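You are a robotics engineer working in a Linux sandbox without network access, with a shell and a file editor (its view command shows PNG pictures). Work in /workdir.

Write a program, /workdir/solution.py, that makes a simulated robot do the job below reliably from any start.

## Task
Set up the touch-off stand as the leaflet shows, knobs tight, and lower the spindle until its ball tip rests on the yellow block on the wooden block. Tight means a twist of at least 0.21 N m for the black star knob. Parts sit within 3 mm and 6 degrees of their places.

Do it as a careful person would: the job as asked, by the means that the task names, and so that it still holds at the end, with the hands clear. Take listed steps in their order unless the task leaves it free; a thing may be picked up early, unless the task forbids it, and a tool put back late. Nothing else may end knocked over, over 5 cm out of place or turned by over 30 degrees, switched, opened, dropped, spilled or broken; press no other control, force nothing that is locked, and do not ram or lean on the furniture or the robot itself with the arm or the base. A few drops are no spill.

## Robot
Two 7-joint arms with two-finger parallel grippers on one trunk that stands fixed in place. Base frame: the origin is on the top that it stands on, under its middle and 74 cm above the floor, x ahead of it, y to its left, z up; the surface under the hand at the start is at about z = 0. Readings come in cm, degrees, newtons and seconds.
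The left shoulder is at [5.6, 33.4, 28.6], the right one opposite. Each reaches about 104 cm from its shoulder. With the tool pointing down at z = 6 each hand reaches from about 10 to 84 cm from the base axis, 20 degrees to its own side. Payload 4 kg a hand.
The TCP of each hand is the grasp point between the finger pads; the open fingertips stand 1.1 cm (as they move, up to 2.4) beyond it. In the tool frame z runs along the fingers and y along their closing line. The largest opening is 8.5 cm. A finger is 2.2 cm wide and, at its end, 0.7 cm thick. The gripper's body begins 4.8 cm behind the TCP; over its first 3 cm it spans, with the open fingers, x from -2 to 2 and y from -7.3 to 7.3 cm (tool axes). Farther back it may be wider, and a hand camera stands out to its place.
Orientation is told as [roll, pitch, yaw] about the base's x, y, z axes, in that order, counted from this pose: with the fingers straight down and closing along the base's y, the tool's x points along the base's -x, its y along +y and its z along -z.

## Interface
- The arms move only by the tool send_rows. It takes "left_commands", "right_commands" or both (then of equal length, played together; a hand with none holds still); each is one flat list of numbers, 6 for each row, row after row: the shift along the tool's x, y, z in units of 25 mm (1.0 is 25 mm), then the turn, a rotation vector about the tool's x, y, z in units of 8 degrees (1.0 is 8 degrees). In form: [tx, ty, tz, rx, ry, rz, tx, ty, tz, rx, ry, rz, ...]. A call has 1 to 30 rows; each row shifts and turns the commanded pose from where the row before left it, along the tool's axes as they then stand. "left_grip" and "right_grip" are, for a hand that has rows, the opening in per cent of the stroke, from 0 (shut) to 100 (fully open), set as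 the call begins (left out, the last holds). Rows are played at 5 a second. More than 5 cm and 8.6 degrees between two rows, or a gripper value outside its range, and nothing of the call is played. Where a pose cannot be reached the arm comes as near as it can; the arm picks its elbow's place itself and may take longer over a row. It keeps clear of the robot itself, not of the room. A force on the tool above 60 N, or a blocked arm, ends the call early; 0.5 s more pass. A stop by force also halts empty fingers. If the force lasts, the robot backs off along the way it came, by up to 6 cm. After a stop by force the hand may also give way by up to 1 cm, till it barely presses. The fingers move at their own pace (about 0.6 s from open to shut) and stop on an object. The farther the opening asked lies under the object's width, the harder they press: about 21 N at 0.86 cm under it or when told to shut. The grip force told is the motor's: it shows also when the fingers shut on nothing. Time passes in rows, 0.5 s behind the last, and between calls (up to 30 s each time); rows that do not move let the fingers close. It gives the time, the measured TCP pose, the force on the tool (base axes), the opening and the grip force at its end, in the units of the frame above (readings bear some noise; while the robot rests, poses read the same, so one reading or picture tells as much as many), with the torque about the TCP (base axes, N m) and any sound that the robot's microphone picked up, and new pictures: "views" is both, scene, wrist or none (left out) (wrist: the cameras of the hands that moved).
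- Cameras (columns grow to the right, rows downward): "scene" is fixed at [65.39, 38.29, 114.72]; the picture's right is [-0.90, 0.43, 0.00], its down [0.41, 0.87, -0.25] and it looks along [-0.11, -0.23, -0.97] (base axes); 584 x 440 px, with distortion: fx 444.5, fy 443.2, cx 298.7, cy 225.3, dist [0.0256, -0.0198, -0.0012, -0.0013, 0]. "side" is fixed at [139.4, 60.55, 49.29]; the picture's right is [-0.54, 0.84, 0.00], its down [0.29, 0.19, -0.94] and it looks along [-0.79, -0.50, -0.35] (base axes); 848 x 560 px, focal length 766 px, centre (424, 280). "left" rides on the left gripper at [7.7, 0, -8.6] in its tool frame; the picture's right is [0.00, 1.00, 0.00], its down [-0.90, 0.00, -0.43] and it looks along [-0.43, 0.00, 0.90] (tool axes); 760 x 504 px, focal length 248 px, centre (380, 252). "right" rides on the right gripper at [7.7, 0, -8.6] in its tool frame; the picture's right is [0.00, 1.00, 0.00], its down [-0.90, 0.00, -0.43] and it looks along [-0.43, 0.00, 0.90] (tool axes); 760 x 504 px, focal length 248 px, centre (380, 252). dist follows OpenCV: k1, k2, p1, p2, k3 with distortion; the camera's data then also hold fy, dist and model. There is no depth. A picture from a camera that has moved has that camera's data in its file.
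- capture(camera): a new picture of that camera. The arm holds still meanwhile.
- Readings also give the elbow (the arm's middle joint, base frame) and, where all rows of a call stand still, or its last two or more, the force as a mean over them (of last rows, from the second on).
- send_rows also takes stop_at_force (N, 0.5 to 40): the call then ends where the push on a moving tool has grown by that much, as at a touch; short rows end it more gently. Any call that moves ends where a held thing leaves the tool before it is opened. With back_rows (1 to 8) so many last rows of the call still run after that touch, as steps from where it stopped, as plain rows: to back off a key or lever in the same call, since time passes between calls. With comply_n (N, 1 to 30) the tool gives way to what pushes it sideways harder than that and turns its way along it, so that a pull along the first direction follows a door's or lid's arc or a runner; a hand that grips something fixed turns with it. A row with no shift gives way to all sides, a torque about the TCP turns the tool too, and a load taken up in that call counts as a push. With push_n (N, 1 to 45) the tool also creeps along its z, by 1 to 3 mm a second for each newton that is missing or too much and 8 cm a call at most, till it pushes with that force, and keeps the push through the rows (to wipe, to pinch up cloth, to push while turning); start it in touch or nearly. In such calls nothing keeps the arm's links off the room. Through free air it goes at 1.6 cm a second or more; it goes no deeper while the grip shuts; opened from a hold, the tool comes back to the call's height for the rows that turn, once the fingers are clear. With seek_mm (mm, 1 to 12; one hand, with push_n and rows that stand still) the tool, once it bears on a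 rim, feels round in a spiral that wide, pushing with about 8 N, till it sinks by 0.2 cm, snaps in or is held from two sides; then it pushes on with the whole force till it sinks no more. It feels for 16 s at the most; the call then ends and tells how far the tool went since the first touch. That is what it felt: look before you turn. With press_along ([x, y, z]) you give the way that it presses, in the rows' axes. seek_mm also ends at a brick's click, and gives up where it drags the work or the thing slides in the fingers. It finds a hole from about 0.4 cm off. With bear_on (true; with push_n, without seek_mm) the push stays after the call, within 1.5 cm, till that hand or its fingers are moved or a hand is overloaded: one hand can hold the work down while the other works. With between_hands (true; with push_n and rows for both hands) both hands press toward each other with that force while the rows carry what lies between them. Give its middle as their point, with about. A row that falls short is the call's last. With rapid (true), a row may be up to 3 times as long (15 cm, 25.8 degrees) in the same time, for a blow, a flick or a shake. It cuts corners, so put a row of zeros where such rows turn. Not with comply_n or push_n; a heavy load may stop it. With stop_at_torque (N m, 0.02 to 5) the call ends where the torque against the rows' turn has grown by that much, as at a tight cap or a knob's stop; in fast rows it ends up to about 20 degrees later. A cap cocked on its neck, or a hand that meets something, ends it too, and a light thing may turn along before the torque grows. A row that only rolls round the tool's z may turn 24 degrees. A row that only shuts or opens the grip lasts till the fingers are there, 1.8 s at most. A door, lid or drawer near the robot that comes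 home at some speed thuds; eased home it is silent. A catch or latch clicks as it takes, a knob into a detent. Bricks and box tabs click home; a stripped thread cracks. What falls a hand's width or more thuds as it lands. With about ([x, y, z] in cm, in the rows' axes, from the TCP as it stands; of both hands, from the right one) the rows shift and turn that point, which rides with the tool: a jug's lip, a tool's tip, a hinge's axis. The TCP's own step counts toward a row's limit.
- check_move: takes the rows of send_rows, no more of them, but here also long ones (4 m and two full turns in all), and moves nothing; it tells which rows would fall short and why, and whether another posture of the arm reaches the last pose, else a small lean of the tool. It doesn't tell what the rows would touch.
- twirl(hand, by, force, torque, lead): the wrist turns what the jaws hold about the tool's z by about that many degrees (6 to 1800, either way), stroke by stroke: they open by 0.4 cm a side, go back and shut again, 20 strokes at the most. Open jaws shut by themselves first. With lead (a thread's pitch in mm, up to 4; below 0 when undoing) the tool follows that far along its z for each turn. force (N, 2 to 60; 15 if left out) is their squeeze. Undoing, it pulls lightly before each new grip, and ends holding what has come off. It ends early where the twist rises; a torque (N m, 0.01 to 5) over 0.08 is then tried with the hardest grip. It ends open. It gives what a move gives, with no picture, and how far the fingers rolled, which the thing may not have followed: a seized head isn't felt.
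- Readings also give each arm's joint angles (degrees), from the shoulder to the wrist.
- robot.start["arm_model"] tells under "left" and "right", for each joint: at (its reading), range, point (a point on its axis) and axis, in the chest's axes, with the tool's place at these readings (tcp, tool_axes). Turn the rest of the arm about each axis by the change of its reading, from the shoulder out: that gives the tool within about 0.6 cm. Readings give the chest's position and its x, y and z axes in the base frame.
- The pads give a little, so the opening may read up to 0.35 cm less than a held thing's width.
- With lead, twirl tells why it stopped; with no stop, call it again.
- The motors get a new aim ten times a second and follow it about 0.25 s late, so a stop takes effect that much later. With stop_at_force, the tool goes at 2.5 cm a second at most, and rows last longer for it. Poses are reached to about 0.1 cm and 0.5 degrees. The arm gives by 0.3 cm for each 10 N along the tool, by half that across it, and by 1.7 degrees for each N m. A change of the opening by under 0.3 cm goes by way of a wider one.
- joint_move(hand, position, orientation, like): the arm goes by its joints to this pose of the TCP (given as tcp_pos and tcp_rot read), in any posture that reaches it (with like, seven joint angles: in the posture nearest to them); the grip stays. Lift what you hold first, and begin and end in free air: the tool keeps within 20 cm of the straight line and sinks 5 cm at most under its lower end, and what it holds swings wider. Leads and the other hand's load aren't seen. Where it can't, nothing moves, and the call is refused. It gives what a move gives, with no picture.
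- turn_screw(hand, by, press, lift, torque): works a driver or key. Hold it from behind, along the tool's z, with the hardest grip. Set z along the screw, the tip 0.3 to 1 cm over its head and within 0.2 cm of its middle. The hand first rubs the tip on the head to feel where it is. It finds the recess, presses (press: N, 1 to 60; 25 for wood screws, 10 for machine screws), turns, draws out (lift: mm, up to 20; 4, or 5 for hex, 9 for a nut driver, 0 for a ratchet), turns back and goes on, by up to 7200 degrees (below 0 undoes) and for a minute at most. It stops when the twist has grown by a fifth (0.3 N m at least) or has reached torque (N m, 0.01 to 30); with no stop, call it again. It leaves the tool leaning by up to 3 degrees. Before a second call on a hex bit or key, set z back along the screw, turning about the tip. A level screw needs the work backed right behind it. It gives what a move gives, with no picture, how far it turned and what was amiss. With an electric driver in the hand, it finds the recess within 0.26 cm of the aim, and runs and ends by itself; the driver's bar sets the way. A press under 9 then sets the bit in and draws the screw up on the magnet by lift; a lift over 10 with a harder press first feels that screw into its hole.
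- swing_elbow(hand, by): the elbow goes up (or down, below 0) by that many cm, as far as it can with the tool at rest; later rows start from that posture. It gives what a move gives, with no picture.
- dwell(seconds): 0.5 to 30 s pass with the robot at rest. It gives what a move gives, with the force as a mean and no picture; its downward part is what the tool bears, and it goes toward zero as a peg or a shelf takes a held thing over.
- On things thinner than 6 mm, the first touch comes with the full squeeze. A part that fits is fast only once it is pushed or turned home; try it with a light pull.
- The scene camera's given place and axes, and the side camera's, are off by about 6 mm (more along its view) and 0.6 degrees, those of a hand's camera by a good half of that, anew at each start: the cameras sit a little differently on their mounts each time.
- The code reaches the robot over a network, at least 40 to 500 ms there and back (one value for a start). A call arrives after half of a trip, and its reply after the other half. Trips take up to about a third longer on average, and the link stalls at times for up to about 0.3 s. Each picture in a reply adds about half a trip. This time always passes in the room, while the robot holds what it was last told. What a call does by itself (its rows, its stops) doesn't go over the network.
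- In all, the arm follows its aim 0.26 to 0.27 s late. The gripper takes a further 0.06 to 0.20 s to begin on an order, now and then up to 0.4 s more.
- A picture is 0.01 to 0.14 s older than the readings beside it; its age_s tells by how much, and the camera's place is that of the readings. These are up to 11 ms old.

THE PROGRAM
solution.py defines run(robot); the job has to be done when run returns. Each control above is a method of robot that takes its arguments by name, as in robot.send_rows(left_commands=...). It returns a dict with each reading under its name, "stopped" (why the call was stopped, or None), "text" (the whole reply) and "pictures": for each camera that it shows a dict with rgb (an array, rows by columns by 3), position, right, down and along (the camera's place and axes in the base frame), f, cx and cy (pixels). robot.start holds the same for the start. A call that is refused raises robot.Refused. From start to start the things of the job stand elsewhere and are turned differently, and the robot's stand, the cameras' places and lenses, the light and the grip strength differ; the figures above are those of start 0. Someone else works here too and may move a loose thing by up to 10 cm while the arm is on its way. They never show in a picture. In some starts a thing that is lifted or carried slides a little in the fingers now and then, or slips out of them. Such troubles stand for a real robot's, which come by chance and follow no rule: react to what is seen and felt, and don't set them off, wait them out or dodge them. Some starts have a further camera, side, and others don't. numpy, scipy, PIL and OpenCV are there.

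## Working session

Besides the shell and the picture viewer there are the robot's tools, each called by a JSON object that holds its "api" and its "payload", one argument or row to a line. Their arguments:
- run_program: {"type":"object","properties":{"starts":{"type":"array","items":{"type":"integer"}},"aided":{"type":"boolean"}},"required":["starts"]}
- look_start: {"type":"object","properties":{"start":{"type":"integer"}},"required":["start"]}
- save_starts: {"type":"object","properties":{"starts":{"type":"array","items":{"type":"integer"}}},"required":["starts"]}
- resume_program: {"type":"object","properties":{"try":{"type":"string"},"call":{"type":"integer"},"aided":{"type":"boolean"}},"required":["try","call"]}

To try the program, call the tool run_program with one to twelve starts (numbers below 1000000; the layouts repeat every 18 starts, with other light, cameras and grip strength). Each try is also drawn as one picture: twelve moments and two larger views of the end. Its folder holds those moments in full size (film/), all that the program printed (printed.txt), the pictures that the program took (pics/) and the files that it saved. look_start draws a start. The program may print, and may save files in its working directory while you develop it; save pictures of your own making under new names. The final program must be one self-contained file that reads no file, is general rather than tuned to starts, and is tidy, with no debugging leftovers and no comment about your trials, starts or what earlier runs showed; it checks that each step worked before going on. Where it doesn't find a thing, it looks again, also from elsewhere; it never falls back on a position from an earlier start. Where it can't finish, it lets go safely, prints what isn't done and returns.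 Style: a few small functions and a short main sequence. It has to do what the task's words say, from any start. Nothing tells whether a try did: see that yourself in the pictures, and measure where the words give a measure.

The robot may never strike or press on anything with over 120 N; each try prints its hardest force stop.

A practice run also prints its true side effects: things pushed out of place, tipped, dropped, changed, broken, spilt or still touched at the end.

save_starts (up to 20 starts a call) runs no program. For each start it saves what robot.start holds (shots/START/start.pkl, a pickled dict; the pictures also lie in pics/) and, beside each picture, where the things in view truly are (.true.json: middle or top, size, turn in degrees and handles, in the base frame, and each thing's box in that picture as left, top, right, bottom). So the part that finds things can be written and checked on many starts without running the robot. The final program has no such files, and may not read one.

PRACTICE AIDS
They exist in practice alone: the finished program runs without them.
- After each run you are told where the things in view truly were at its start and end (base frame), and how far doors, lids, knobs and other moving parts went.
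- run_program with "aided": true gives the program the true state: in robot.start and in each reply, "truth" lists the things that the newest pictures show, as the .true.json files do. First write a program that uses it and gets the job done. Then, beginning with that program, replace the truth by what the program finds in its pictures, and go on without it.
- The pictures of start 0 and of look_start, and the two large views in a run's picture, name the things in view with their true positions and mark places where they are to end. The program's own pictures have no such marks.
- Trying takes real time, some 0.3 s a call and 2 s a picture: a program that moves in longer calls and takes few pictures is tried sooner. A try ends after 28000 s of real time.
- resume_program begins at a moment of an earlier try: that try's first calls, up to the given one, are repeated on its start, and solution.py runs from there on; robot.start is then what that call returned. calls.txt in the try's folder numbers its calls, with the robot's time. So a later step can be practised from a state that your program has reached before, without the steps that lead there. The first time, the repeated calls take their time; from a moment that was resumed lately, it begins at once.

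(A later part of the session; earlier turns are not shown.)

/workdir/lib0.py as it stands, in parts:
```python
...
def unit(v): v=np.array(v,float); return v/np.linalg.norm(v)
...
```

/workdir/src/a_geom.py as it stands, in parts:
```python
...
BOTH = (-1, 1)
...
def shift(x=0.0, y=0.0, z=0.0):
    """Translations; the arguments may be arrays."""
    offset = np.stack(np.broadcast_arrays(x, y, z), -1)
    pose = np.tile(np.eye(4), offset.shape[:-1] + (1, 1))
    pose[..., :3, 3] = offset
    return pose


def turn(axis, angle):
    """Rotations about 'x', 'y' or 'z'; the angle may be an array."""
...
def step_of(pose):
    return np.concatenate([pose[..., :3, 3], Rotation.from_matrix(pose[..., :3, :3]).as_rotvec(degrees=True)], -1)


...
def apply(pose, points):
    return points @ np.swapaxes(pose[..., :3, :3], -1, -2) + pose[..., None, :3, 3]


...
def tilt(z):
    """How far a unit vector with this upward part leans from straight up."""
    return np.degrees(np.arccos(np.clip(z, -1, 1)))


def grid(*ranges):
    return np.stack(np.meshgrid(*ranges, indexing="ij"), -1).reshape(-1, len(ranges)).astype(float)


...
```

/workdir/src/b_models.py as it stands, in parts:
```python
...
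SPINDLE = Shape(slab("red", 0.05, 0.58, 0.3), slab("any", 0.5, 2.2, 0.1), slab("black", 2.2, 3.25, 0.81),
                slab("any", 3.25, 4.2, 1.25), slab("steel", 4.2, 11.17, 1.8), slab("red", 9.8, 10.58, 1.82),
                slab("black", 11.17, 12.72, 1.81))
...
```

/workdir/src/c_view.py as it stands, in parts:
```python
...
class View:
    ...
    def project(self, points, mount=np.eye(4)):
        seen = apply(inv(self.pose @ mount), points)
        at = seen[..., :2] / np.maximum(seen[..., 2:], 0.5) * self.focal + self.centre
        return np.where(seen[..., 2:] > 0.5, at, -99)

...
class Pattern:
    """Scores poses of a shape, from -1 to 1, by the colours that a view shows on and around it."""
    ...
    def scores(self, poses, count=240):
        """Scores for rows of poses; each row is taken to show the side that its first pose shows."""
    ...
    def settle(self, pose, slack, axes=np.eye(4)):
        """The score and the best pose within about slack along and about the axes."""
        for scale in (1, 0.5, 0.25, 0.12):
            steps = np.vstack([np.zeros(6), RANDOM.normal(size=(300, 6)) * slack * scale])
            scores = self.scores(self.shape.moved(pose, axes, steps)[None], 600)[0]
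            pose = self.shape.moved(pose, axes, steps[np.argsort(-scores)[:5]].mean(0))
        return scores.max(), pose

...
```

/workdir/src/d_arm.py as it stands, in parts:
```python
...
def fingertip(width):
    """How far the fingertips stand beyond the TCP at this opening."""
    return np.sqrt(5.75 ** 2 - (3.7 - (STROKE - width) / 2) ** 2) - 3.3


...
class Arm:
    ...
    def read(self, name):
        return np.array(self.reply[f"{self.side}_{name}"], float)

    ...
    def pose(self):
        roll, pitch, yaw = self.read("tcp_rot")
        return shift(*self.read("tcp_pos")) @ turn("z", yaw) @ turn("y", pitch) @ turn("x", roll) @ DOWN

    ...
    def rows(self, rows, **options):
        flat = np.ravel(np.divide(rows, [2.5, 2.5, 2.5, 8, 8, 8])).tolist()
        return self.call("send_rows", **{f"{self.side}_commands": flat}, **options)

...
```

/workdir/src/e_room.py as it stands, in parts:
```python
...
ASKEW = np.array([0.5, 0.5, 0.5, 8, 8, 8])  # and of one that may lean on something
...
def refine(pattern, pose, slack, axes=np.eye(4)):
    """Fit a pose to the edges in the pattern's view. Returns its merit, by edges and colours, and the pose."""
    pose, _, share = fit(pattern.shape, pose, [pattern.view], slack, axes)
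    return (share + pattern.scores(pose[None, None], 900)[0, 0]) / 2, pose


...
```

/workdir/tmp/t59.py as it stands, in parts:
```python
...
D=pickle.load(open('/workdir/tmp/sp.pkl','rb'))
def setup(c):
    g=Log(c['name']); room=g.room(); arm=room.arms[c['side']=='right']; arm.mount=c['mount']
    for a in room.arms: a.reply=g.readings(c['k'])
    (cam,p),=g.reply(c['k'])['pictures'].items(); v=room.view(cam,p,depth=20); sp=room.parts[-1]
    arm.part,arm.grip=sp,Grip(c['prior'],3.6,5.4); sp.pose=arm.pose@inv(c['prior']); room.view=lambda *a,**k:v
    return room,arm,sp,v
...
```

View /workdir/tmp/a.png

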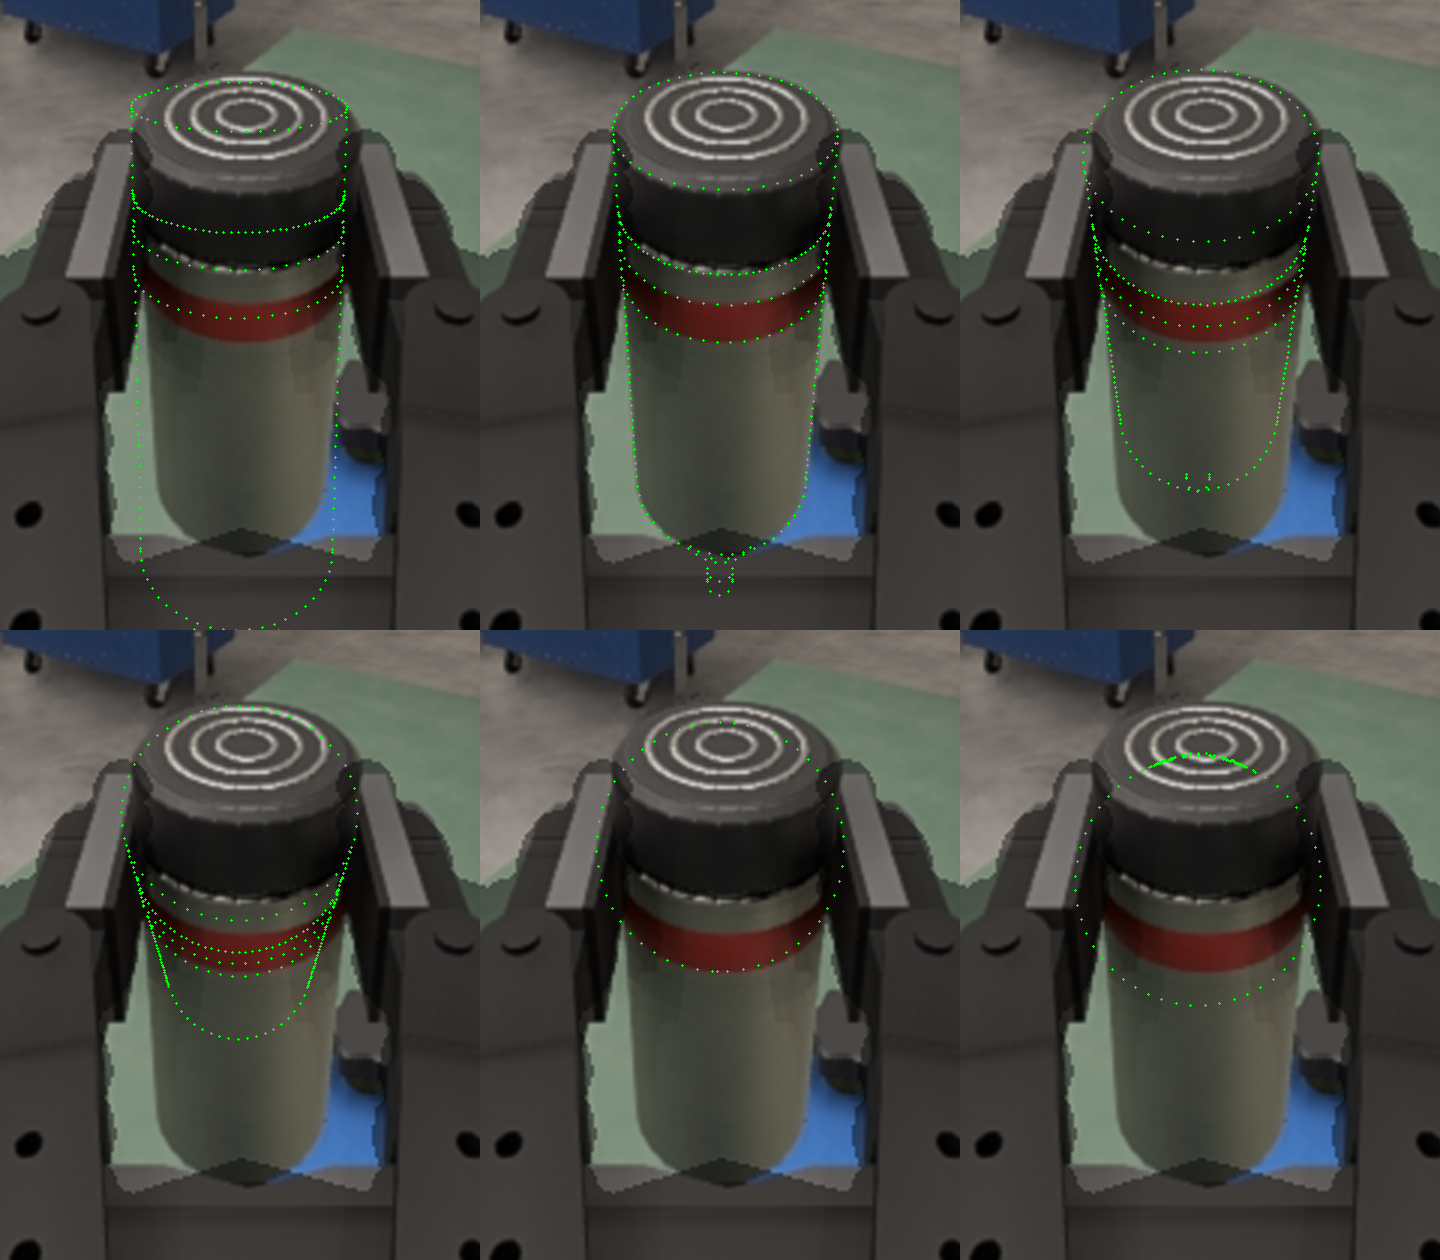

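```bash
cd /workdir; export OMP_NUM_THREADS=1 OPENBLAS_NUM_THREADS=1; cat > tmp/t60.py <<'E'
# collect gauge candidates (edge share, colour score, error) for true and perturbed priors
exec(open('/workdir/tmp/t59.py').read().split("if __name__")[0])
rng=np.random.default_rng(int(sys.argv[1])); part=int(sys.argv[1])
def truth_of(c):
    later=[d for d in D if d['name']==c['name'] and np.array_equal(d['prior'],c['prior']) and d['true'] is not None]
    if c['name']=='017_start120' and c['k']==274: return c['prior']
    if (c['name'],c['k']) in (('012_start103',171),('012_start107',195)): return c['prior'] if '103' in c['name'] else None
    if not later: return c['prior'] if c['k']<150 else None
    t=later[0]['true']
    return c['prior'] if norm(step_of(inv(t)@c['prior'])[3:])<1.5 else t
out=[]
for c in D[part::2]:
    T=truth_of(c)
    if T is None: continue
    room,arm,sp,v=setup(c); pads=arm.pose@shift(z=fingertip(3.6)-1); pat=Pattern(SPINDLE,v,v.clear); true=arm.pose@inv(T)
    axes = arm.pose @ turn("y", np.degrees(np.arctan2(arm.pose[2, 0], arm.pose[2, 2])))
    for rep in range(3):
        ang=0 if rep==0 else rng.uniform(3,30)*rng.choice(BOTH); d=0 if rep==0 else rng.uniform(0,1); dirn=axes@turn('y',rng.normal()*50)
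        prior=pads@turn('y',ang)@inv(pads)@shift(*d*dirn[:3,2])@true
        def rec(tag,m,P):
            col=pat.scores(P[None,None],900)[0,0]; e=inv(true)@P
            return (*tag,2*m-col,col,norm(apply(e,np.array([[0,0,4.2]]))[0,:2]),tilt(e[2,2]),*step_of(inv(axes)@shift(*(pads-axes)[:3,3]*-1)@P@inv(prior)@shift(*(pads-axes)[:3,3])@axes)[[0,2,4]])
        m,_=refine(pat,prior,np.r_[ASKEW[:5]/50,.3]); rows=[rec((0,0,0),m,prior)]
        for kind,(angle,aside,down) in enumerate([(0,0,.3),(0,.3,.3)]+[(a,.5,.5) for a in range(-75,76,15)]):
            guess,slack=pads@turn('y',angle)@inv(pads)@prior,np.array([aside,.05,down,.3,4,.3])
            for s,st in enumerate((guess,pat.settle(guess,2*slack,axes)[1])):
                rows.append(rec((min(kind+1,3),angle,s),*refine(pat,st,slack,axes)))
        out.append((c['name'],c['k'],rep,ang,d,np.array(rows)))
pickle.dump(out,open(f'/workdir/tmp/cand{part}.pkl','wb'))
E
time (python3 tmp/t60.py 0 & python3 tmp/t60.py 1; wait); cat > tmp/t61.py <<'E'
import pickle,numpy as np
np.set_printoptions(precision=2,suppress=True,linewidth=170)
C=sum((pickle.load(open(f'/workdir/tmp/cand{k}.pkl','rb')) for k in (0,1)),[])
def choose(R,w,doubts,floor,wide,turn=0):
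    m=w*R[:,3]+(1-w)*R[:,4]; k=R[:,0].astype(int); s=m-np.array(doubts)[k]-.02*R[:,2]-turn*abs(R[:,-1]); s[0]=max(floor,m[0])
    if m[0]>=wide: s[k==3]=-9
    return R[s.argmax()]
def report(*a):
    out=[]
    for slid in (0,1):
        E=np.array([choose(R,*a)[5:7] for n,k,rep,ang,d,R in C if (rep>0)==slid]); out.append(f'n {len(E)} fine {np.mean((E[:,0]<.2)&(E[:,1]<2.5)):.2f} gross {np.mean((E[:,0]>.7)|(E[:,1]>8)):.2f}')
    print(a,*out,sep=' | ')
if __name__=='__main__':
    print('best possible',np.mean([((R[:,5]<.2)&(R[:,6]<2.5)).any() for n,k,rep,ang,d,R in C if rep]))
    e0=np.array([R[0,3:5] for n,k,rep,ang,d,R in C if rep==0]); print('true edge',np.sort(e0[:,0])); print('true col',np.sort(e0[:,1]))
    e0=np.array([R[0,3:5] for n,k,rep,ang,d,R in C if rep]); print('slid prior edge',np.sort(e0[:,0]))
    report(.5,(0,.06,.14,.14),.12,.38)
    for w in (.6,.7,.8,1):
        for wide in (.45,.55,.65): report(w,(0,.06,.12,.12),.2,wide,.002)
E
python3 tmp/t61.py
```

```text
best possible 0.6020408163265306
true edge [0.08 0.17 0.31 0.34 0.36 0.37 0.39 0.39 0.4  0.4  0.4  0.41 0.41 0.41 0.42 0.42 0.43 0.43 0.43 0.43 0.44 0.44 0.44 0.46 0.49 0.5  0.51 0.52 0.53 0.53 0.54 0.54 0.55
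 0.55 0.55 0.57 0.58 0.6  0.6  0.61 0.61 0.64 0.67 0.69 0.69 0.7  0.7  0.72 0.77]
true col [-0.1  -0.05  0.02  0.04  0.04  0.05  0.16  0.17  0.19  0.25  0.25  0.26  0.27  0.29  0.29  0.3   0.3   0.31  0.31  0.32  0.33  0.36  0.36  0.4   0.41  0.44  0.44  0.45
  0.45  0.47  0.47  0.48  0.49  0.5   0.51  0.51  0.52  0.52  0.58  0.59  0.59  0.6   0.6   0.6   0.61  0.64  0.74  0.76  0.82]
slid prior edge [0.05 0.06 0.11 0.11 0.12 0.14 0.14 0.14 0.15 0.15 0.16 0.16 0.16 0.16 0.16 0.16 0.17 0.17 0.17 0.17 0.17 0.17 0.18 0.19 0.19 0.19 0.19 0.19 0.2  0.2  0.21 0.21 0.22
 0.22 0.22 0.22 0.22 0.23 0.23 0.23 0.23 0.23 0.24 0.24 0.24 0.24 0.24 0.25 0.25 0.25 0.25 0.25 0.26 0.26 0.26 0.26 0.26 0.27 0.27 0.28 0.28 0.28 0.28 0.28 0.28 0.28
 0.29 0.29 0.29 0.29 0.29 0.29 0.29 0.3  0.3  0.3  0.3  0.31 0.31 0.31 0.31 0.32 0.32 0.32 0.32 0.32 0.32 0.33 0.33 0.34 0.34 0.34 0.35 0.36 0.36 0.4  0.43 0.59]
(0.5, (0, 0.06, 0.14, 0.14), 0.12, 0.38) | n 49 fine 0.98 gross 0.00 | n 98 fine 0.39 gross 0.37
(0.6, (0, 0.06, 0.12, 0.12), 0.2, 0.45, 0.002) | n 49 fine 0.92 gross 0.02 | n 98 fine 0.42 gross 0.34
(0.6, (0, 0.06, 0.12, 0.12), 0.2, 0.55, 0.002) | n 49 fine 0.92 gross 0.02 | n 98 fine 0.42 gross 0.34
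(0.6, (0, 0.06, 0.12, 0.12), 0.2, 0.65, 0.002) | n 49 fine 0.92 gross 0.02 | n 98 fine 0.42 gross 0.34
(0.7, (0, 0.06, 0.12, 0.12), 0.2, 0.45, 0.002) | n 49 fine 0.90 gross 0.02 | n 98 fine 0.45 gross 0.30
(0.7, (0, 0.06, 0.12, 0.12), 0.2, 0.55, 0.002) | n 49 fine 0.90 gross 0.02 | n 98 fine 0.45 gross 0.30
(0.7, (0, 0.06, 0.12, 0.12), 0.2, 0.65, 0.002) | n 49 fine 0.90 gross 0.02 | n 98 fine 0.45 gross 0.30
(0.8, (0, 0.06, 0.12, 0.12), 0.2, 0.45, 0.002) | n 49 fine 0.88 gross 0.02 | n 98 fine 0.43 gross 0.27
(0.8, (0, 0.06, 0.12, 0.12), 0.2, 0.55, 0.002) | n 49 fine 0.88 gross 0.02 | n 98 fine 0.43 gross 0.27
(0.8, (0, 0.06, 0.12, 0.12), 0.2, 0.65, 0.002) | n 49 fine 0.88 gross 0.02 | n 98 fine 0.43 gross 0.27
(1, (0, 0.06, 0.12, 0.12), 0.2, 0.45, 0.002) | n 49 fine 0.86 gross 0.02 | n 98 fine 0.42 gross 0.27
(1, (0, 0.06, 0.12, 0.12), 0.2, 0.55, 0.002) | n 49 fine 0.86 gross 0.02 | n 98 fine 0.42 gross 0.27
(1, (0, 0.06, 0.12, 0.12), 0.2, 0.65, 0.002) | n 49 fine 0.86 gross 0.02 | n 98 fine 0.42 gross 0.27
real	1m59.228s
user	3m51.867s
sys	0m0.410s
```

```bash
cd /workdir; export OMP_NUM_THREADS=1 OPENBLAS_NUM_THREADS=1; cat > tmp/t62.py <<'E'
exec(open('/workdir/tmp/t60.py').read().split("out=[]")[0])
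def contrast(self, shape, poses, cap=CAP if 'CAP' in globals() else 30):
    edges = shape.edges((inv(poses[0]) @ self.pose)[:3, 3])
    at = self.project(apply(poses, edges[:, :3]))
    across = unit(self.project(apply(poses[0], edges[:, :3] + 0.02 * edges[:, 3:])) - at[0])[:, ::-1] * [1, -1]
    sides = [cv2.remap(self.rgb, (at + 2 * k * across).astype(np.float32), None, cv2.INTER_LINEAR) for k in BOTH]
    shown = cv2.remap(self.clear, at.astype(np.float32), None, cv2.INTER_NEAREST)
    return (np.minimum(norm(sides[0] - sides[1], axis=2) / cap, 1) * shown).sum(1) / (shown.sum(1) + 30)
out=[]
for c in D[part::2]:
    T=truth_of(c)
    if T is None: continue
    room,arm,sp,v=setup(c); pads=arm.pose@shift(z=fingertip(3.6)-1); pat=Pattern(SPINDLE,v,v.clear); true=arm.pose@inv(T)
    axes = arm.pose @ turn("y", np.degrees(np.arctan2(arm.pose[2, 0], arm.pose[2, 2])))
    for rep in range(3):
        ang=0 if rep==0 else rng.uniform(3,30)*rng.choice(BOTH); d=0 if rep==0 else rng.uniform(0,1); dirn=axes@turn('y',rng.normal()*50)
        prior=pads@turn('y',ang)@inv(pads)@shift(*d*dirn[:3,2])@true
        def rec(tag,m,P):
            col=pat.scores(P[None,None],900)[0,0]; e=inv(true)@P
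            return (*tag,2*m-col,col,norm(apply(e,np.array([[0,0,4.2]]))[0,:2]),tilt(e[2,2]),*step_of(inv(pads)@P@inv(prior)@pads)[[0,2]],contrast(v,SPINDLE,P[None])[0],step_of(inv(pads)@P@inv(prior)@pads)[4])
        m,_=refine(pat,prior,np.r_[ASKEW[:5]/50,.3]); rows=[rec((0,0,0),m,prior)]
        for kind,(angle,aside,down) in enumerate([(0,0,.3),(0,.3,.3)]):
            slack=np.array([aside,.05,down,.3,4,.3]); rows.append(rec((kind+1,0,0),*refine(pat,prior,slack,axes)))
        t0=time.process_time()
        slides=grid(np.linspace(-1.2,1.2,17),[0],np.linspace(-1.2,1.2,17)); slides=slides[np.argsort(norm(slides,axis=1))][:225]
        poses=pads@shift(*slides.T)@turn('y',range(-45,46,3))[:,None]@inv(pads)@prior
        sc=np.array([contrast(v,SPINDLE,row) for row in poses]); t1=time.process_time()
        for a in np.argsort(-sc.max(1))[:10]:
            rows.append(rec((3,0,0),*refine(pat,poses[a,sc[a].argmax()],np.array([.2,.05,.2,.3,3,.3]),axes)))
        out.append((c['name'],c['k'],rep,ang,d,np.array(rows)))
print(t1-t0)
pickle.dump(out,open(f'/workdir/tmp/cand{part}.pkl','wb'))
E
time (python3 tmp/t62.py 0 & python3 tmp/t62.py 1; wait); python3 tmp/t61.py
```

```text
0.18291298000000467
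0.17971706899999873
best possible 0.8367346938775511
true edge [0.08 0.17 0.31 0.34 0.36 0.37 0.39 0.39 0.4  0.4  0.4  0.41 0.41 0.41 0.42 0.42 0.43 0.43 0.43 0.43 0.44 0.44 0.44 0.46 0.49 0.5  0.51 0.52 0.53 0.53 0.54 0.54 0.55
 0.55 0.55 0.57 0.58 0.6  0.6  0.61 0.61 0.64 0.67 0.69 0.69 0.7  0.7  0.72 0.77]
true col [-0.1  -0.05  0.02  0.04  0.04  0.05  0.16  0.17  0.19  0.25  0.25  0.26  0.27  0.29  0.29  0.3   0.3   0.31  0.31  0.32  0.33  0.36  0.36  0.4   0.41  0.44  0.44  0.45
  0.45  0.47  0.47  0.48  0.49  0.5   0.51  0.51  0.52  0.52  0.58  0.59  0.59  0.6   0.6   0.6   0.61  0.64  0.74  0.76  0.82]
slid prior edge [0.05 0.06 0.11 0.11 0.12 0.14 0.14 0.14 0.15 0.15 0.16 0.16 0.16 0.16 0.16 0.16 0.17 0.17 0.17 0.17 0.17 0.17 0.18 0.19 0.19 0.19 0.19 0.19 0.2  0.2  0.21 0.21 0.22
 0.22 0.22 0.22 0.22 0.23 0.23 0.23 0.23 0.23 0.24 0.24 0.24 0.24 0.24 0.25 0.25 0.25 0.25 0.25 0.26 0.26 0.26 0.26 0.26 0.27 0.27 0.28 0.28 0.28 0.28 0.28 0.28 0.28
 0.29 0.29 0.29 0.29 0.29 0.29 0.29 0.3  0.3  0.3  0.3  0.31 0.31 0.31 0.31 0.32 0.32 0.32 0.32 0.32 0.32 0.33 0.33 0.34 0.34 0.34 0.35 0.36 0.36 0.4  0.43 0.59]
(0.5, (0, 0.06, 0.14, 0.14), 0.12, 0.38) | n 49 fine 0.92 gross 0.04 | n 98 fine 0.57 gross 0.17
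(0.6, (0, 0.06, 0.12, 0.12), 0.2, 0.45, 0.002) | n 49 fine 0.88 gross 0.08 | n 98 fine 0.59 gross 0.13
(0.6, (0, 0.06, 0.12, 0.12), 0.2, 0.55, 0.002) | n 49 fine 0.88 gross 0.08 | n 98 fine 0.59 gross 0.13
(0.6, (0, 0.06, 0.12, 0.12), 0.2, 0.65, 0.002) | n 49 fine 0.88 gross 0.08 | n 98 fine 0.59 gross 0.13
(0.7, (0, 0.06, 0.12, 0.12), 0.2, 0.45, 0.002) | n 49 fine 0.84 gross 0.10 | n 98 fine 0.63 gross 0.12
(0.7, (0, 0.06, 0.12, 0.12), 0.2, 0.55, 0.002) | n 49 fine 0.84 gross 0.10 | n 98 fine 0.63 gross 0.12
(0.7, (0, 0.06, 0.12, 0.12), 0.2, 0.65, 0.002) | n 49 fine 0.84 gross 0.10 | n 98 fine 0.63 gross 0.12
(0.8, (0, 0.06, 0.12, 0.12), 0.2, 0.45, 0.002) | n 49 fine 0.86 gross 0.08 | n 98 fine 0.62 gross 0.12
(0.8, (0, 0.06, 0.12, 0.12), 0.2, 0.55, 0.002) | n 49 fine 0.86 gross 0.08 | n 98 fine 0.62 gross 0.12
(0.8, (0, 0.06, 0.12, 0.12), 0.2, 0.65, 0.002) | n 49 fine 0.86 gross 0.08 | n 98 fine 0.62 gross 0.12
(1, (0, 0.06, 0.12, 0.12), 0.2, 0.45, 0.002) | n 49 fine 0.82 gross 0.08 | n 98 fine 0.60 gross 0.13
(1, (0, 0.06, 0.12, 0.12), 0.2, 0.55, 0.002) | n 49 fine 0.80 gross 0.10 | n 98 fine 0.60 gross 0.13
(1, (0, 0.06, 0.12, 0.12), 0.2, 0.65, 0.002) | n 49 fine 0.80 gross 0.10 | n 98 fine 0.60 gross 0.13
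real	0m46.223s
user	1m30.448s
sys	0m0.235s
```

```bash
cd /workdir; cat build.sh; wc -l src/*; ls tmp/bak; ls | head -50
```

```text
#!/bin/bash
# build.sh [dev]
cd /workdir
python3 - "$1" <<'P'
import glob,sys
s="\n\n\n".join(open(f).read().strip("\n") for f in sorted(glob.glob("src/[a-z]_*.py")))+"\n"
if sys.argv[1]: s+=open("tmp/tail.py").read().replace("#CHAOS",open("tmp/chaos.py").read() if sys.argv[1]=="chaos" else "")
open("solution.py","w").write(s); compile(s,"s","exec"); print(s.count("\n"),"lines")
P
  192 src/a_geom.py
  113 src/b_models.py
  174 src/c_view.py
  170 src/d_arm.py
  195 src/e_room.py
  176 src/f_plan.py
  134 src/g_move.py
  312 src/h_work.py
 1466 total
src_010
src_011
src_012
src_012a
src_017
__pycache__
build.sh
lib0.py
lib1.py
pics
runs
shots
solution.py
src
start0
tmp
```

```bash
cd /workdir; cat src/h_work.py
```

```text
# ---------------------------------------------------------------- handling the parts

PITCH_MM, TWIST = 1.25, 0.3  # of the studs' thread; what the knobs are tightened to, in N m
NUDGES = (0, 0.14, -0.14)  # across the pads, for each go at a seat in one grip


def screw(arm, way, **limit):
    """Turn the knob between the fingers down (1) or up (-1) until something ends it. Returns the number of turns."""
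    turns = 0
    for _ in range(4):
        stopped = arm.call("twirl", hand=arm.side, by=1080 * way, lead=PITCH_MM * way, force=20, **limit)
        turns += abs(arm.reply["fingers rolled"]) / 360
        if stopped:
            break
    return turns


def pick(room, arm, part, grip, posture):
    """Go over a part, look at it closely, and lift it. A knob that is caught on its stud is undone first."""
    roomy = room.clearance(carried(arm.chain(posture)[2], hand_balls(STROKE, STROKE)), room.obstacles(arm)).min() > 0.5
    hidden = room.hidden((arm.chain(posture)[2] @ arm.mount)[None, :3, 3], part.middle())[0] > 1
    if hidden:
        inspect(room, part)
    travel(room, arm, posture)
    if not hidden:
        arm.fingers(STROKE if roomy else grip.opening)
        study(room, part, room.view(arm.side))
    goal = part.nearest(part.pose, arm.pose @ inv(grip.pose)) @ grip.pose
    off = step_of(inv(arm.pose) @ shift(z=HOVER) @ goal)
    cost, _ = assess(room, arm, goal[None], grip.balls(0.1), room.obstacles(arm), HOVER)
    if norm(off[:3]) > 2.5 or norm(off[3:]) > 15 or cost[0] == np.inf:
        raise Trouble(f"the {part.name} needs another grip")
    with dip(arm, grip.opening):
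        arm.fingers(grip.opening)
        if descend(arm, goal, [(HOVER, 1), (1.5, 0.5), (0.6, 0.25), (0, 0.15)], 8):
            raise Trouble(f"the hand met something over the {part.name}")
        arm.fingers(0)
        if abs(arm.opening - grip.width) > 0.45:
            part.lose()
            raise Trouble(f"the fingers missed the {part.name}")
        arm.hold(part, grip, goal @ inv(grip.pose))
        if part.shape is KNOB and part.middle()[2] > POST_TOP and arm.slide(shift(z=1) @ goal, 0.25, stop_at_force=8):
            screw(arm, -1)


def gauge(room, arm):
    """Measure how the held part has slid between the pads: likeliest not at all, else down and about their line."""
    part, view = arm.part, room.view(arm.side, depth=20)
    pattern, pads = Pattern(part.shape, view, view.clear), arm.pose @ shift(z=fingertip(arm.grip.width) - 1)
    axes = arm.pose @ turn("y", np.degrees(np.arctan2(arm.pose[2, 0], arm.pose[2, 2])))
    spins, whirl = (part.alike()[:4], 8) if part.shape is KNOB else ([UPRIGHT], 0.3)
    merit, spin = max(((refine(pattern, part.pose @ spin, np.r_[ASKEW[:5] / 50, whirl])[0], spin) for spin in spins), key=MERIT)
    found, trials = [(max(0.12, merit), part.pose)], [(0, 0, 0.3, 0.06), (0, 0.3, 0.3, 0.14)]
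    if merit < FAINT:
        trials += [(angle, 0.5, 0.5, 0.14) for angle in range(-75, 76, 15)]
    for angle, aside, down, doubt in trials:
        guess, slack = pads @ turn("y", angle) @ inv(pads) @ part.pose @ spin, np.array([aside, 0.05, down, 0.3, 4, whirl])
        for start in (guess, pattern.settle(guess, 2 * slack, axes)[1]):
            merit, pose = refine(pattern, start, slack, axes)
            found.append((merit - doubt - 0.02 * (start is not guess), pose @ inv(spin)))
    arm.hold(part, arm.grip, max(found, key=MERIT)[1])


def carry(room, arm, targets, ease=0.15):
    """Carry the held part over the best of the targets. Returns that one, or None if none is in reach."""
    for _ in range(3):
        _, index, _, posture = cheapest(room, arm, targets, arm.grip.pose[None], 0, arm.grip.balls(ease))
        if index is None:
            return None
        travel(room, arm, posture)
        gauge(room, arm)
        tool = targets.poses[index] @ arm.grip.pose
        cost, _ = assess(room, arm, tool[None], arm.grip.balls(ease), room.obstacles(arm), targets.rise)
        if cost[0] + slant(tool[2, :3], targets.lean + 5) < np.inf:
            return targets.poses[index]


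def lower(arm, goal, entry):
    """Lower the held part to a pose and a little beyond. Returns whether it came to bear on something."""
    return descend(arm, goal @ arm.grip.pose, [(entry + 2, 0.8), (entry + 0.9, 0.3), (entry + 0.4, 0.15), (-0.9, 0.25)], 6)


def lay_down(room, arm):
    """Lay the held part on a clear spot of the table or, with none in reach, put it down where the hand is."""
    part = arm.part
    for ease in (0.15, 0.7):
        if (goal := carry(room, arm, free_places(room, arm, part), ease)) is not None:
            break
    else:
        goal = shift(z=-apply(part.pose, part.shape.points)[:, 2].min()) @ part.pose
    with dip(arm, arm.grip.opening):
        if lower(arm, goal, 0.5) and part.pose[2, 3] > goal[2, 3] + 1:
            part.missed.append(part.middle(goal))
            raise Trouble(f"something lies under the {part.name}")
        arm.part = None


def tighten(arm):
    """Press the knob between the fingers lightly on its stud, and screw it down all the way until it is tight."""
    arm.rows(np.zeros((5, 6)), push_n=2)
    if screw(arm, 1, torque=TWIST) < 4 or "torque asked for" not in (arm.reply["stopped"] or ""):
        raise Trouble("the knob did not screw down")


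def insert(room, arm, goal):
    """Lower the held part into its seat, feel that it is home, and let go."""
    def height():
        return part.pose[2, 3] - goal[2, 3]

    part = arm.part
    goal = shift(*NUDGES[part.jams] * np.cross(arm.pose[:3, 1], [0, 0, 1])) @ goal
    if part.shape is KNOB:
        goal = shift(*(part.middle(goal) - part.middle())) @ part.pose
    with dip(arm, arm.grip.opening):
        bears = lower(arm, goal, part.entry)
        if height() > part.play:
            gauge(room, arm)
        if part.play < height() < part.entry + 0.3 and part.shape in (WOOD, YELLOW, BRIDGE):
            arm.rows(np.zeros((3, 6)), push_n=8, seek_mm=4, press_along=(-arm.pose[2, :3]).tolist())
        if not bears or height() > part.play:
            part.jams += 1
            raise Trouble(f"the {part.name} did not come home")
        arm.part = None
        if part.shape is KNOB:
            tighten(arm)


def shows_seated(room, part, view):
    """Whether a view shows the part in its seat."""
    goal = room.stand.pose @ part.seat
    pattern = Pattern(part.shape, view, room.mask(view, part, apply(goal, part.shape.points)[:, 2].max()))
    merit, pose = refine(pattern, goal, ASKEW / 3)
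    return merit > FAINT and norm(part.middle(pose) - part.middle(goal)) < 0.3 and tilt(pose[2, 2]) < 4


def confirm(room, arm, part):
    """See that the part just let go is in its seat, with more looks if need be. A knob has shown it by coming tight."""
    part.pose = room.stand.pose @ part.seat
    part.seated = (part.shape is KNOB or shows_seated(room, part, room.view(arm.side))
                   or any(shows_seated(room, part, look(room, [arm], part.middle(), 14)) for _ in range(2)))
    if not part.seated:
        with suppress(Trouble):
            study(room, part, room.view(arm.side))
        raise Trouble(f"the {part.name} is not in its seat")


def fingertips(lean):
    """Poses of the shut hand that lean so much, with the fingertips just over the origin."""
    return shift(z=0.4 + 1.15 * abs(np.sin(np.radians(lean)))) @ turn("y", lean) @ DOWN @ shift(z=-fingertip(0))


def rake(room, arm, posture, start, end):
    """Set the shut fingertips down at one pose, draw them to another, and ease off."""
    travel(room, arm, posture)
    with dip(arm, 0):
        arm.fingers(0)
        if descend(arm, start, [(HOVER, 1), (2, 0.5), (0, 0.25)], 6):
            raise Trouble("the fingertips met something on their way down")
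        arm.slide(end, 0.6, stop_at_force=15)
        arm.slide(shift(*unit((start - end)[:3, 3])) @ arm.pose, 0.3)


def drag(room, bridge):
    """Draw the bridge nearer to an arm, with the fingertips in its hole."""
    arm = min(room.arms, key=lambda arm: norm(arm.shoulder - bridge.middle()))
    balls, solids = hand_balls(0, 0), room.obstacles(arm, bridge)
    lean, across = grid(range(-50, 51, 5), (-0.5, 0, 0.5)).T
    tools = shift(across) @ fingertips(lean)
    targets = Targets(None, shift(*bridge.middle()[:2]) @ turn("z", range(0, 360, 15)), np.zeros(24))
    cost, t, g, posture = cheapest(room, arm, targets, tools, 0, balls)
    if cost == np.inf:
        raise Trouble("the bridge is out of reach")
    start, upright = targets.poses[t] @ tools[[g, len(tools) // 2]]
    pulls = grid(range(-24, 25, 2), range(-24, 25, 2), [0])
    ways = shift(*np.moveaxis(np.linspace(0, pulls, 12), -1, 0))
    gaps = room.clearance(carried(ways @ shift(z=1.5) @ bridge.pose, bridge.shape.balls()), solids).min((0, 2))
    costs = (norm((bridge.middle() + pulls - arm.shoulder)[:, :2], axis=1) - 64).clip(0) + norm(pulls, axis=1) / 4
    costs += np.where(gaps > 0, 0, np.inf) + assess(room, arm, ways[-1] @ upright, balls, solids, HOVER)[0]
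    rake(room, arm, posture, start, ways[-1, costs.argmin()] @ upright)
    bridge.pose = shift(*(arm.pose - upright)[:2, 3]) @ bridge.pose


def shove(room, part):
    """Push a part a little way toward open ground."""
    points, balls, plans = apply(part.pose, part.shape.points[::5]), hand_balls(0, 0), []
    heading, reach = grid(range(0, 360, 15), (3, 7)).T
    ways = turn("z", heading)[:, :3, 0]
    behind = ((part.middle() - points) @ ways.T).max(0) + 1.7
    stages = np.linspace(-behind, reach + 1.7 - behind, 4)[..., None] * ways + [*part.middle()[:2], points[:, 2].min()]
    path = points + (np.linspace(0, reach, 6)[..., None] * ways + [0, 0, 0.3])[:, :, None]
    barred = np.where(room.space(path, part).min((0, 2)) < -0.3, np.inf, RANDOM.random(len(ways)))
    yaw, lean, raised = grid(range(0, 360, 30), range(-60, 61, 20), (0, 1)).T
    tools = shift(z=raised) @ turn("z", yaw) @ fingertips(lean)
    for arm in room.arms:
        costs = barred + spot_costs(room, arm, part, part.middle() * [1, 1, 0] + reach[:, None] * ways)
        for way in np.argsort(costs)[:np.isfinite(costs).sum()]:
            poses = shift(*stages[:, way].T)[:, None] @ tools
            extra, postures = assess(room, arm, poses[0], balls, room.obstacles(arm), HOVER)
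            for stage in poses[1:]:
                live = np.isfinite(extra)
                extra[live] += assess(room, arm, stage[live], balls, room.obstacles(arm, part), HOVER)[0] / 3
            best = (extra := extra + slant(tools[:, 2, :3], 70) + raised).argmin()
            if extra[best] < np.inf:
                plans.append((costs[way] + extra[best], arm, postures[best], *poses[[0, -1], best], reach[way] * ways[way]))
                break
    if not plans:
        part.dismiss()
        raise Trouble(f"the {part.name} cannot be got at as it lies")
    _, *plan, push = min(plans, key=itemgetter(0))
    rake(room, *plan)
    part.pose = shift(*push) @ part.pose
    part.lose()


def fetch(room, part, aims):
    """Pick a part up for the first of the aims that some grip allows. Returns whether there is such a grip."""
    for aim, spare in itertools.product(aims, (1.8, 0.9)):
        if plan := choose_grip(room, part, aim, spare):
            arm, grip, posture = plan
            pick(room, arm, part, grip, posture)
            return True
    return False


def make_reachable(room, part):
    """For a part that no grip suits: look closer, then draw it nearer, take a neighbour away or push it clear."""
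    inspect(room, part)
    points = apply(part.pose, part.shape.points)
    gaps = {other: other.shape.distance(apply(inv(other.pose), points)).min() for other in room.loose(part)}
    neighbours = [other for other in sorted(gaps, key=gaps.get) if gaps[other] < 6]
    if part.shape is BRIDGE and min(norm((arm.shoulder - part.middle())[:2]) for arm in room.arms) > 68:
        drag(room, part)
    elif not (fetch(room, part, (seat, free_places)) or any(fetch(room, other, [free_places]) for other in neighbours)):
        shove(room, part)


def set_in(room, arm, part):
    """Take the held part to its seat. Returns whether this grip allows that. One that slips there may fall home."""
    try:
        if (goal := carry(room, arm, seat(room, arm, part, 5))) is None:
            return False
        insert(room, arm, goal)
    except Slip:
        if part.shape is KNOB or norm((part.last - room.stand.middle())[:2]) > 3:
            raise
    confirm(room, arm, part)
    return True


def advance(room, part):
    """Take the next step toward seating a part."""
    arm = next((arm for arm in room.arms if arm.part), None)
    on_plate = [other for other in room.loose(part)
                if (abs(apply(inv(room.stand.pose) @ other.pose, other.shape.points))[:, :2] < [13, 5.5]).all(1).any()]
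    if arm:
        if not (arm.part is part and part.jams < len(NUDGES) and set_in(room, arm, part)):
            arm.part.jams = 0
            lay_down(room, arm)
    elif part.pose is None:
        search(room, part)
    elif not (any(fetch(room, other, [free_places]) for other in on_plate) or fetch(room, part, (seat, free_places))):
        make_reachable(room, part)


# ---------------------------------------------------------------- the job


def attempt(step, *arguments, tries=3):
    """Repeat a step until it works. Returns its result, or None."""
    for _ in range(tries):
        try:
            return step(*arguments)
        except Trouble as trouble:
            print(trouble)


def take_stock(room):
    """Find the stand, measure it with both hands' cameras and find the parts. Returns whether that worked."""
    views = attempt(find_stand, room, room.robot.start["pictures"], tries=1) or attempt(find_stand, room, {})
    if views:
        arms = sorted(room.arms, key=lambda arm: -norm(arm.shoulder - room.stand.middle()))
        close = [view for arm in arms for view in attempt(calibrate, room, arm, tries=2) or []]
        if close:
            measure_leaflet(room, close)
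            find(room, room.parts, close + views)
    return any(arm.calibrated for arm in room.arms)


def install(room, part):
    for _ in range(40):
        attempt(advance, room, part, tries=1)
        if part.seated or part.searches > 1:
            break
    return part.seated


def withdraw(room):
    """Lay down whatever is still held and take both hands clear."""
    for arm in room.arms:
        if arm.part:
            attempt(lay_down, room, arm)
    for arm in room.arms:
        attempt(park, room, arm)


def run(robot):
    room = Room(robot)
    if take_stock(room):
        all(install(room, part) for part in room.parts)
    withdraw(room)
    undone = [part.name for part in room.parts if not part.seated]
    print("Not in place: " + ", ".join(undone) if undone else "The stand is set up and the spindle rests on the block.")
```

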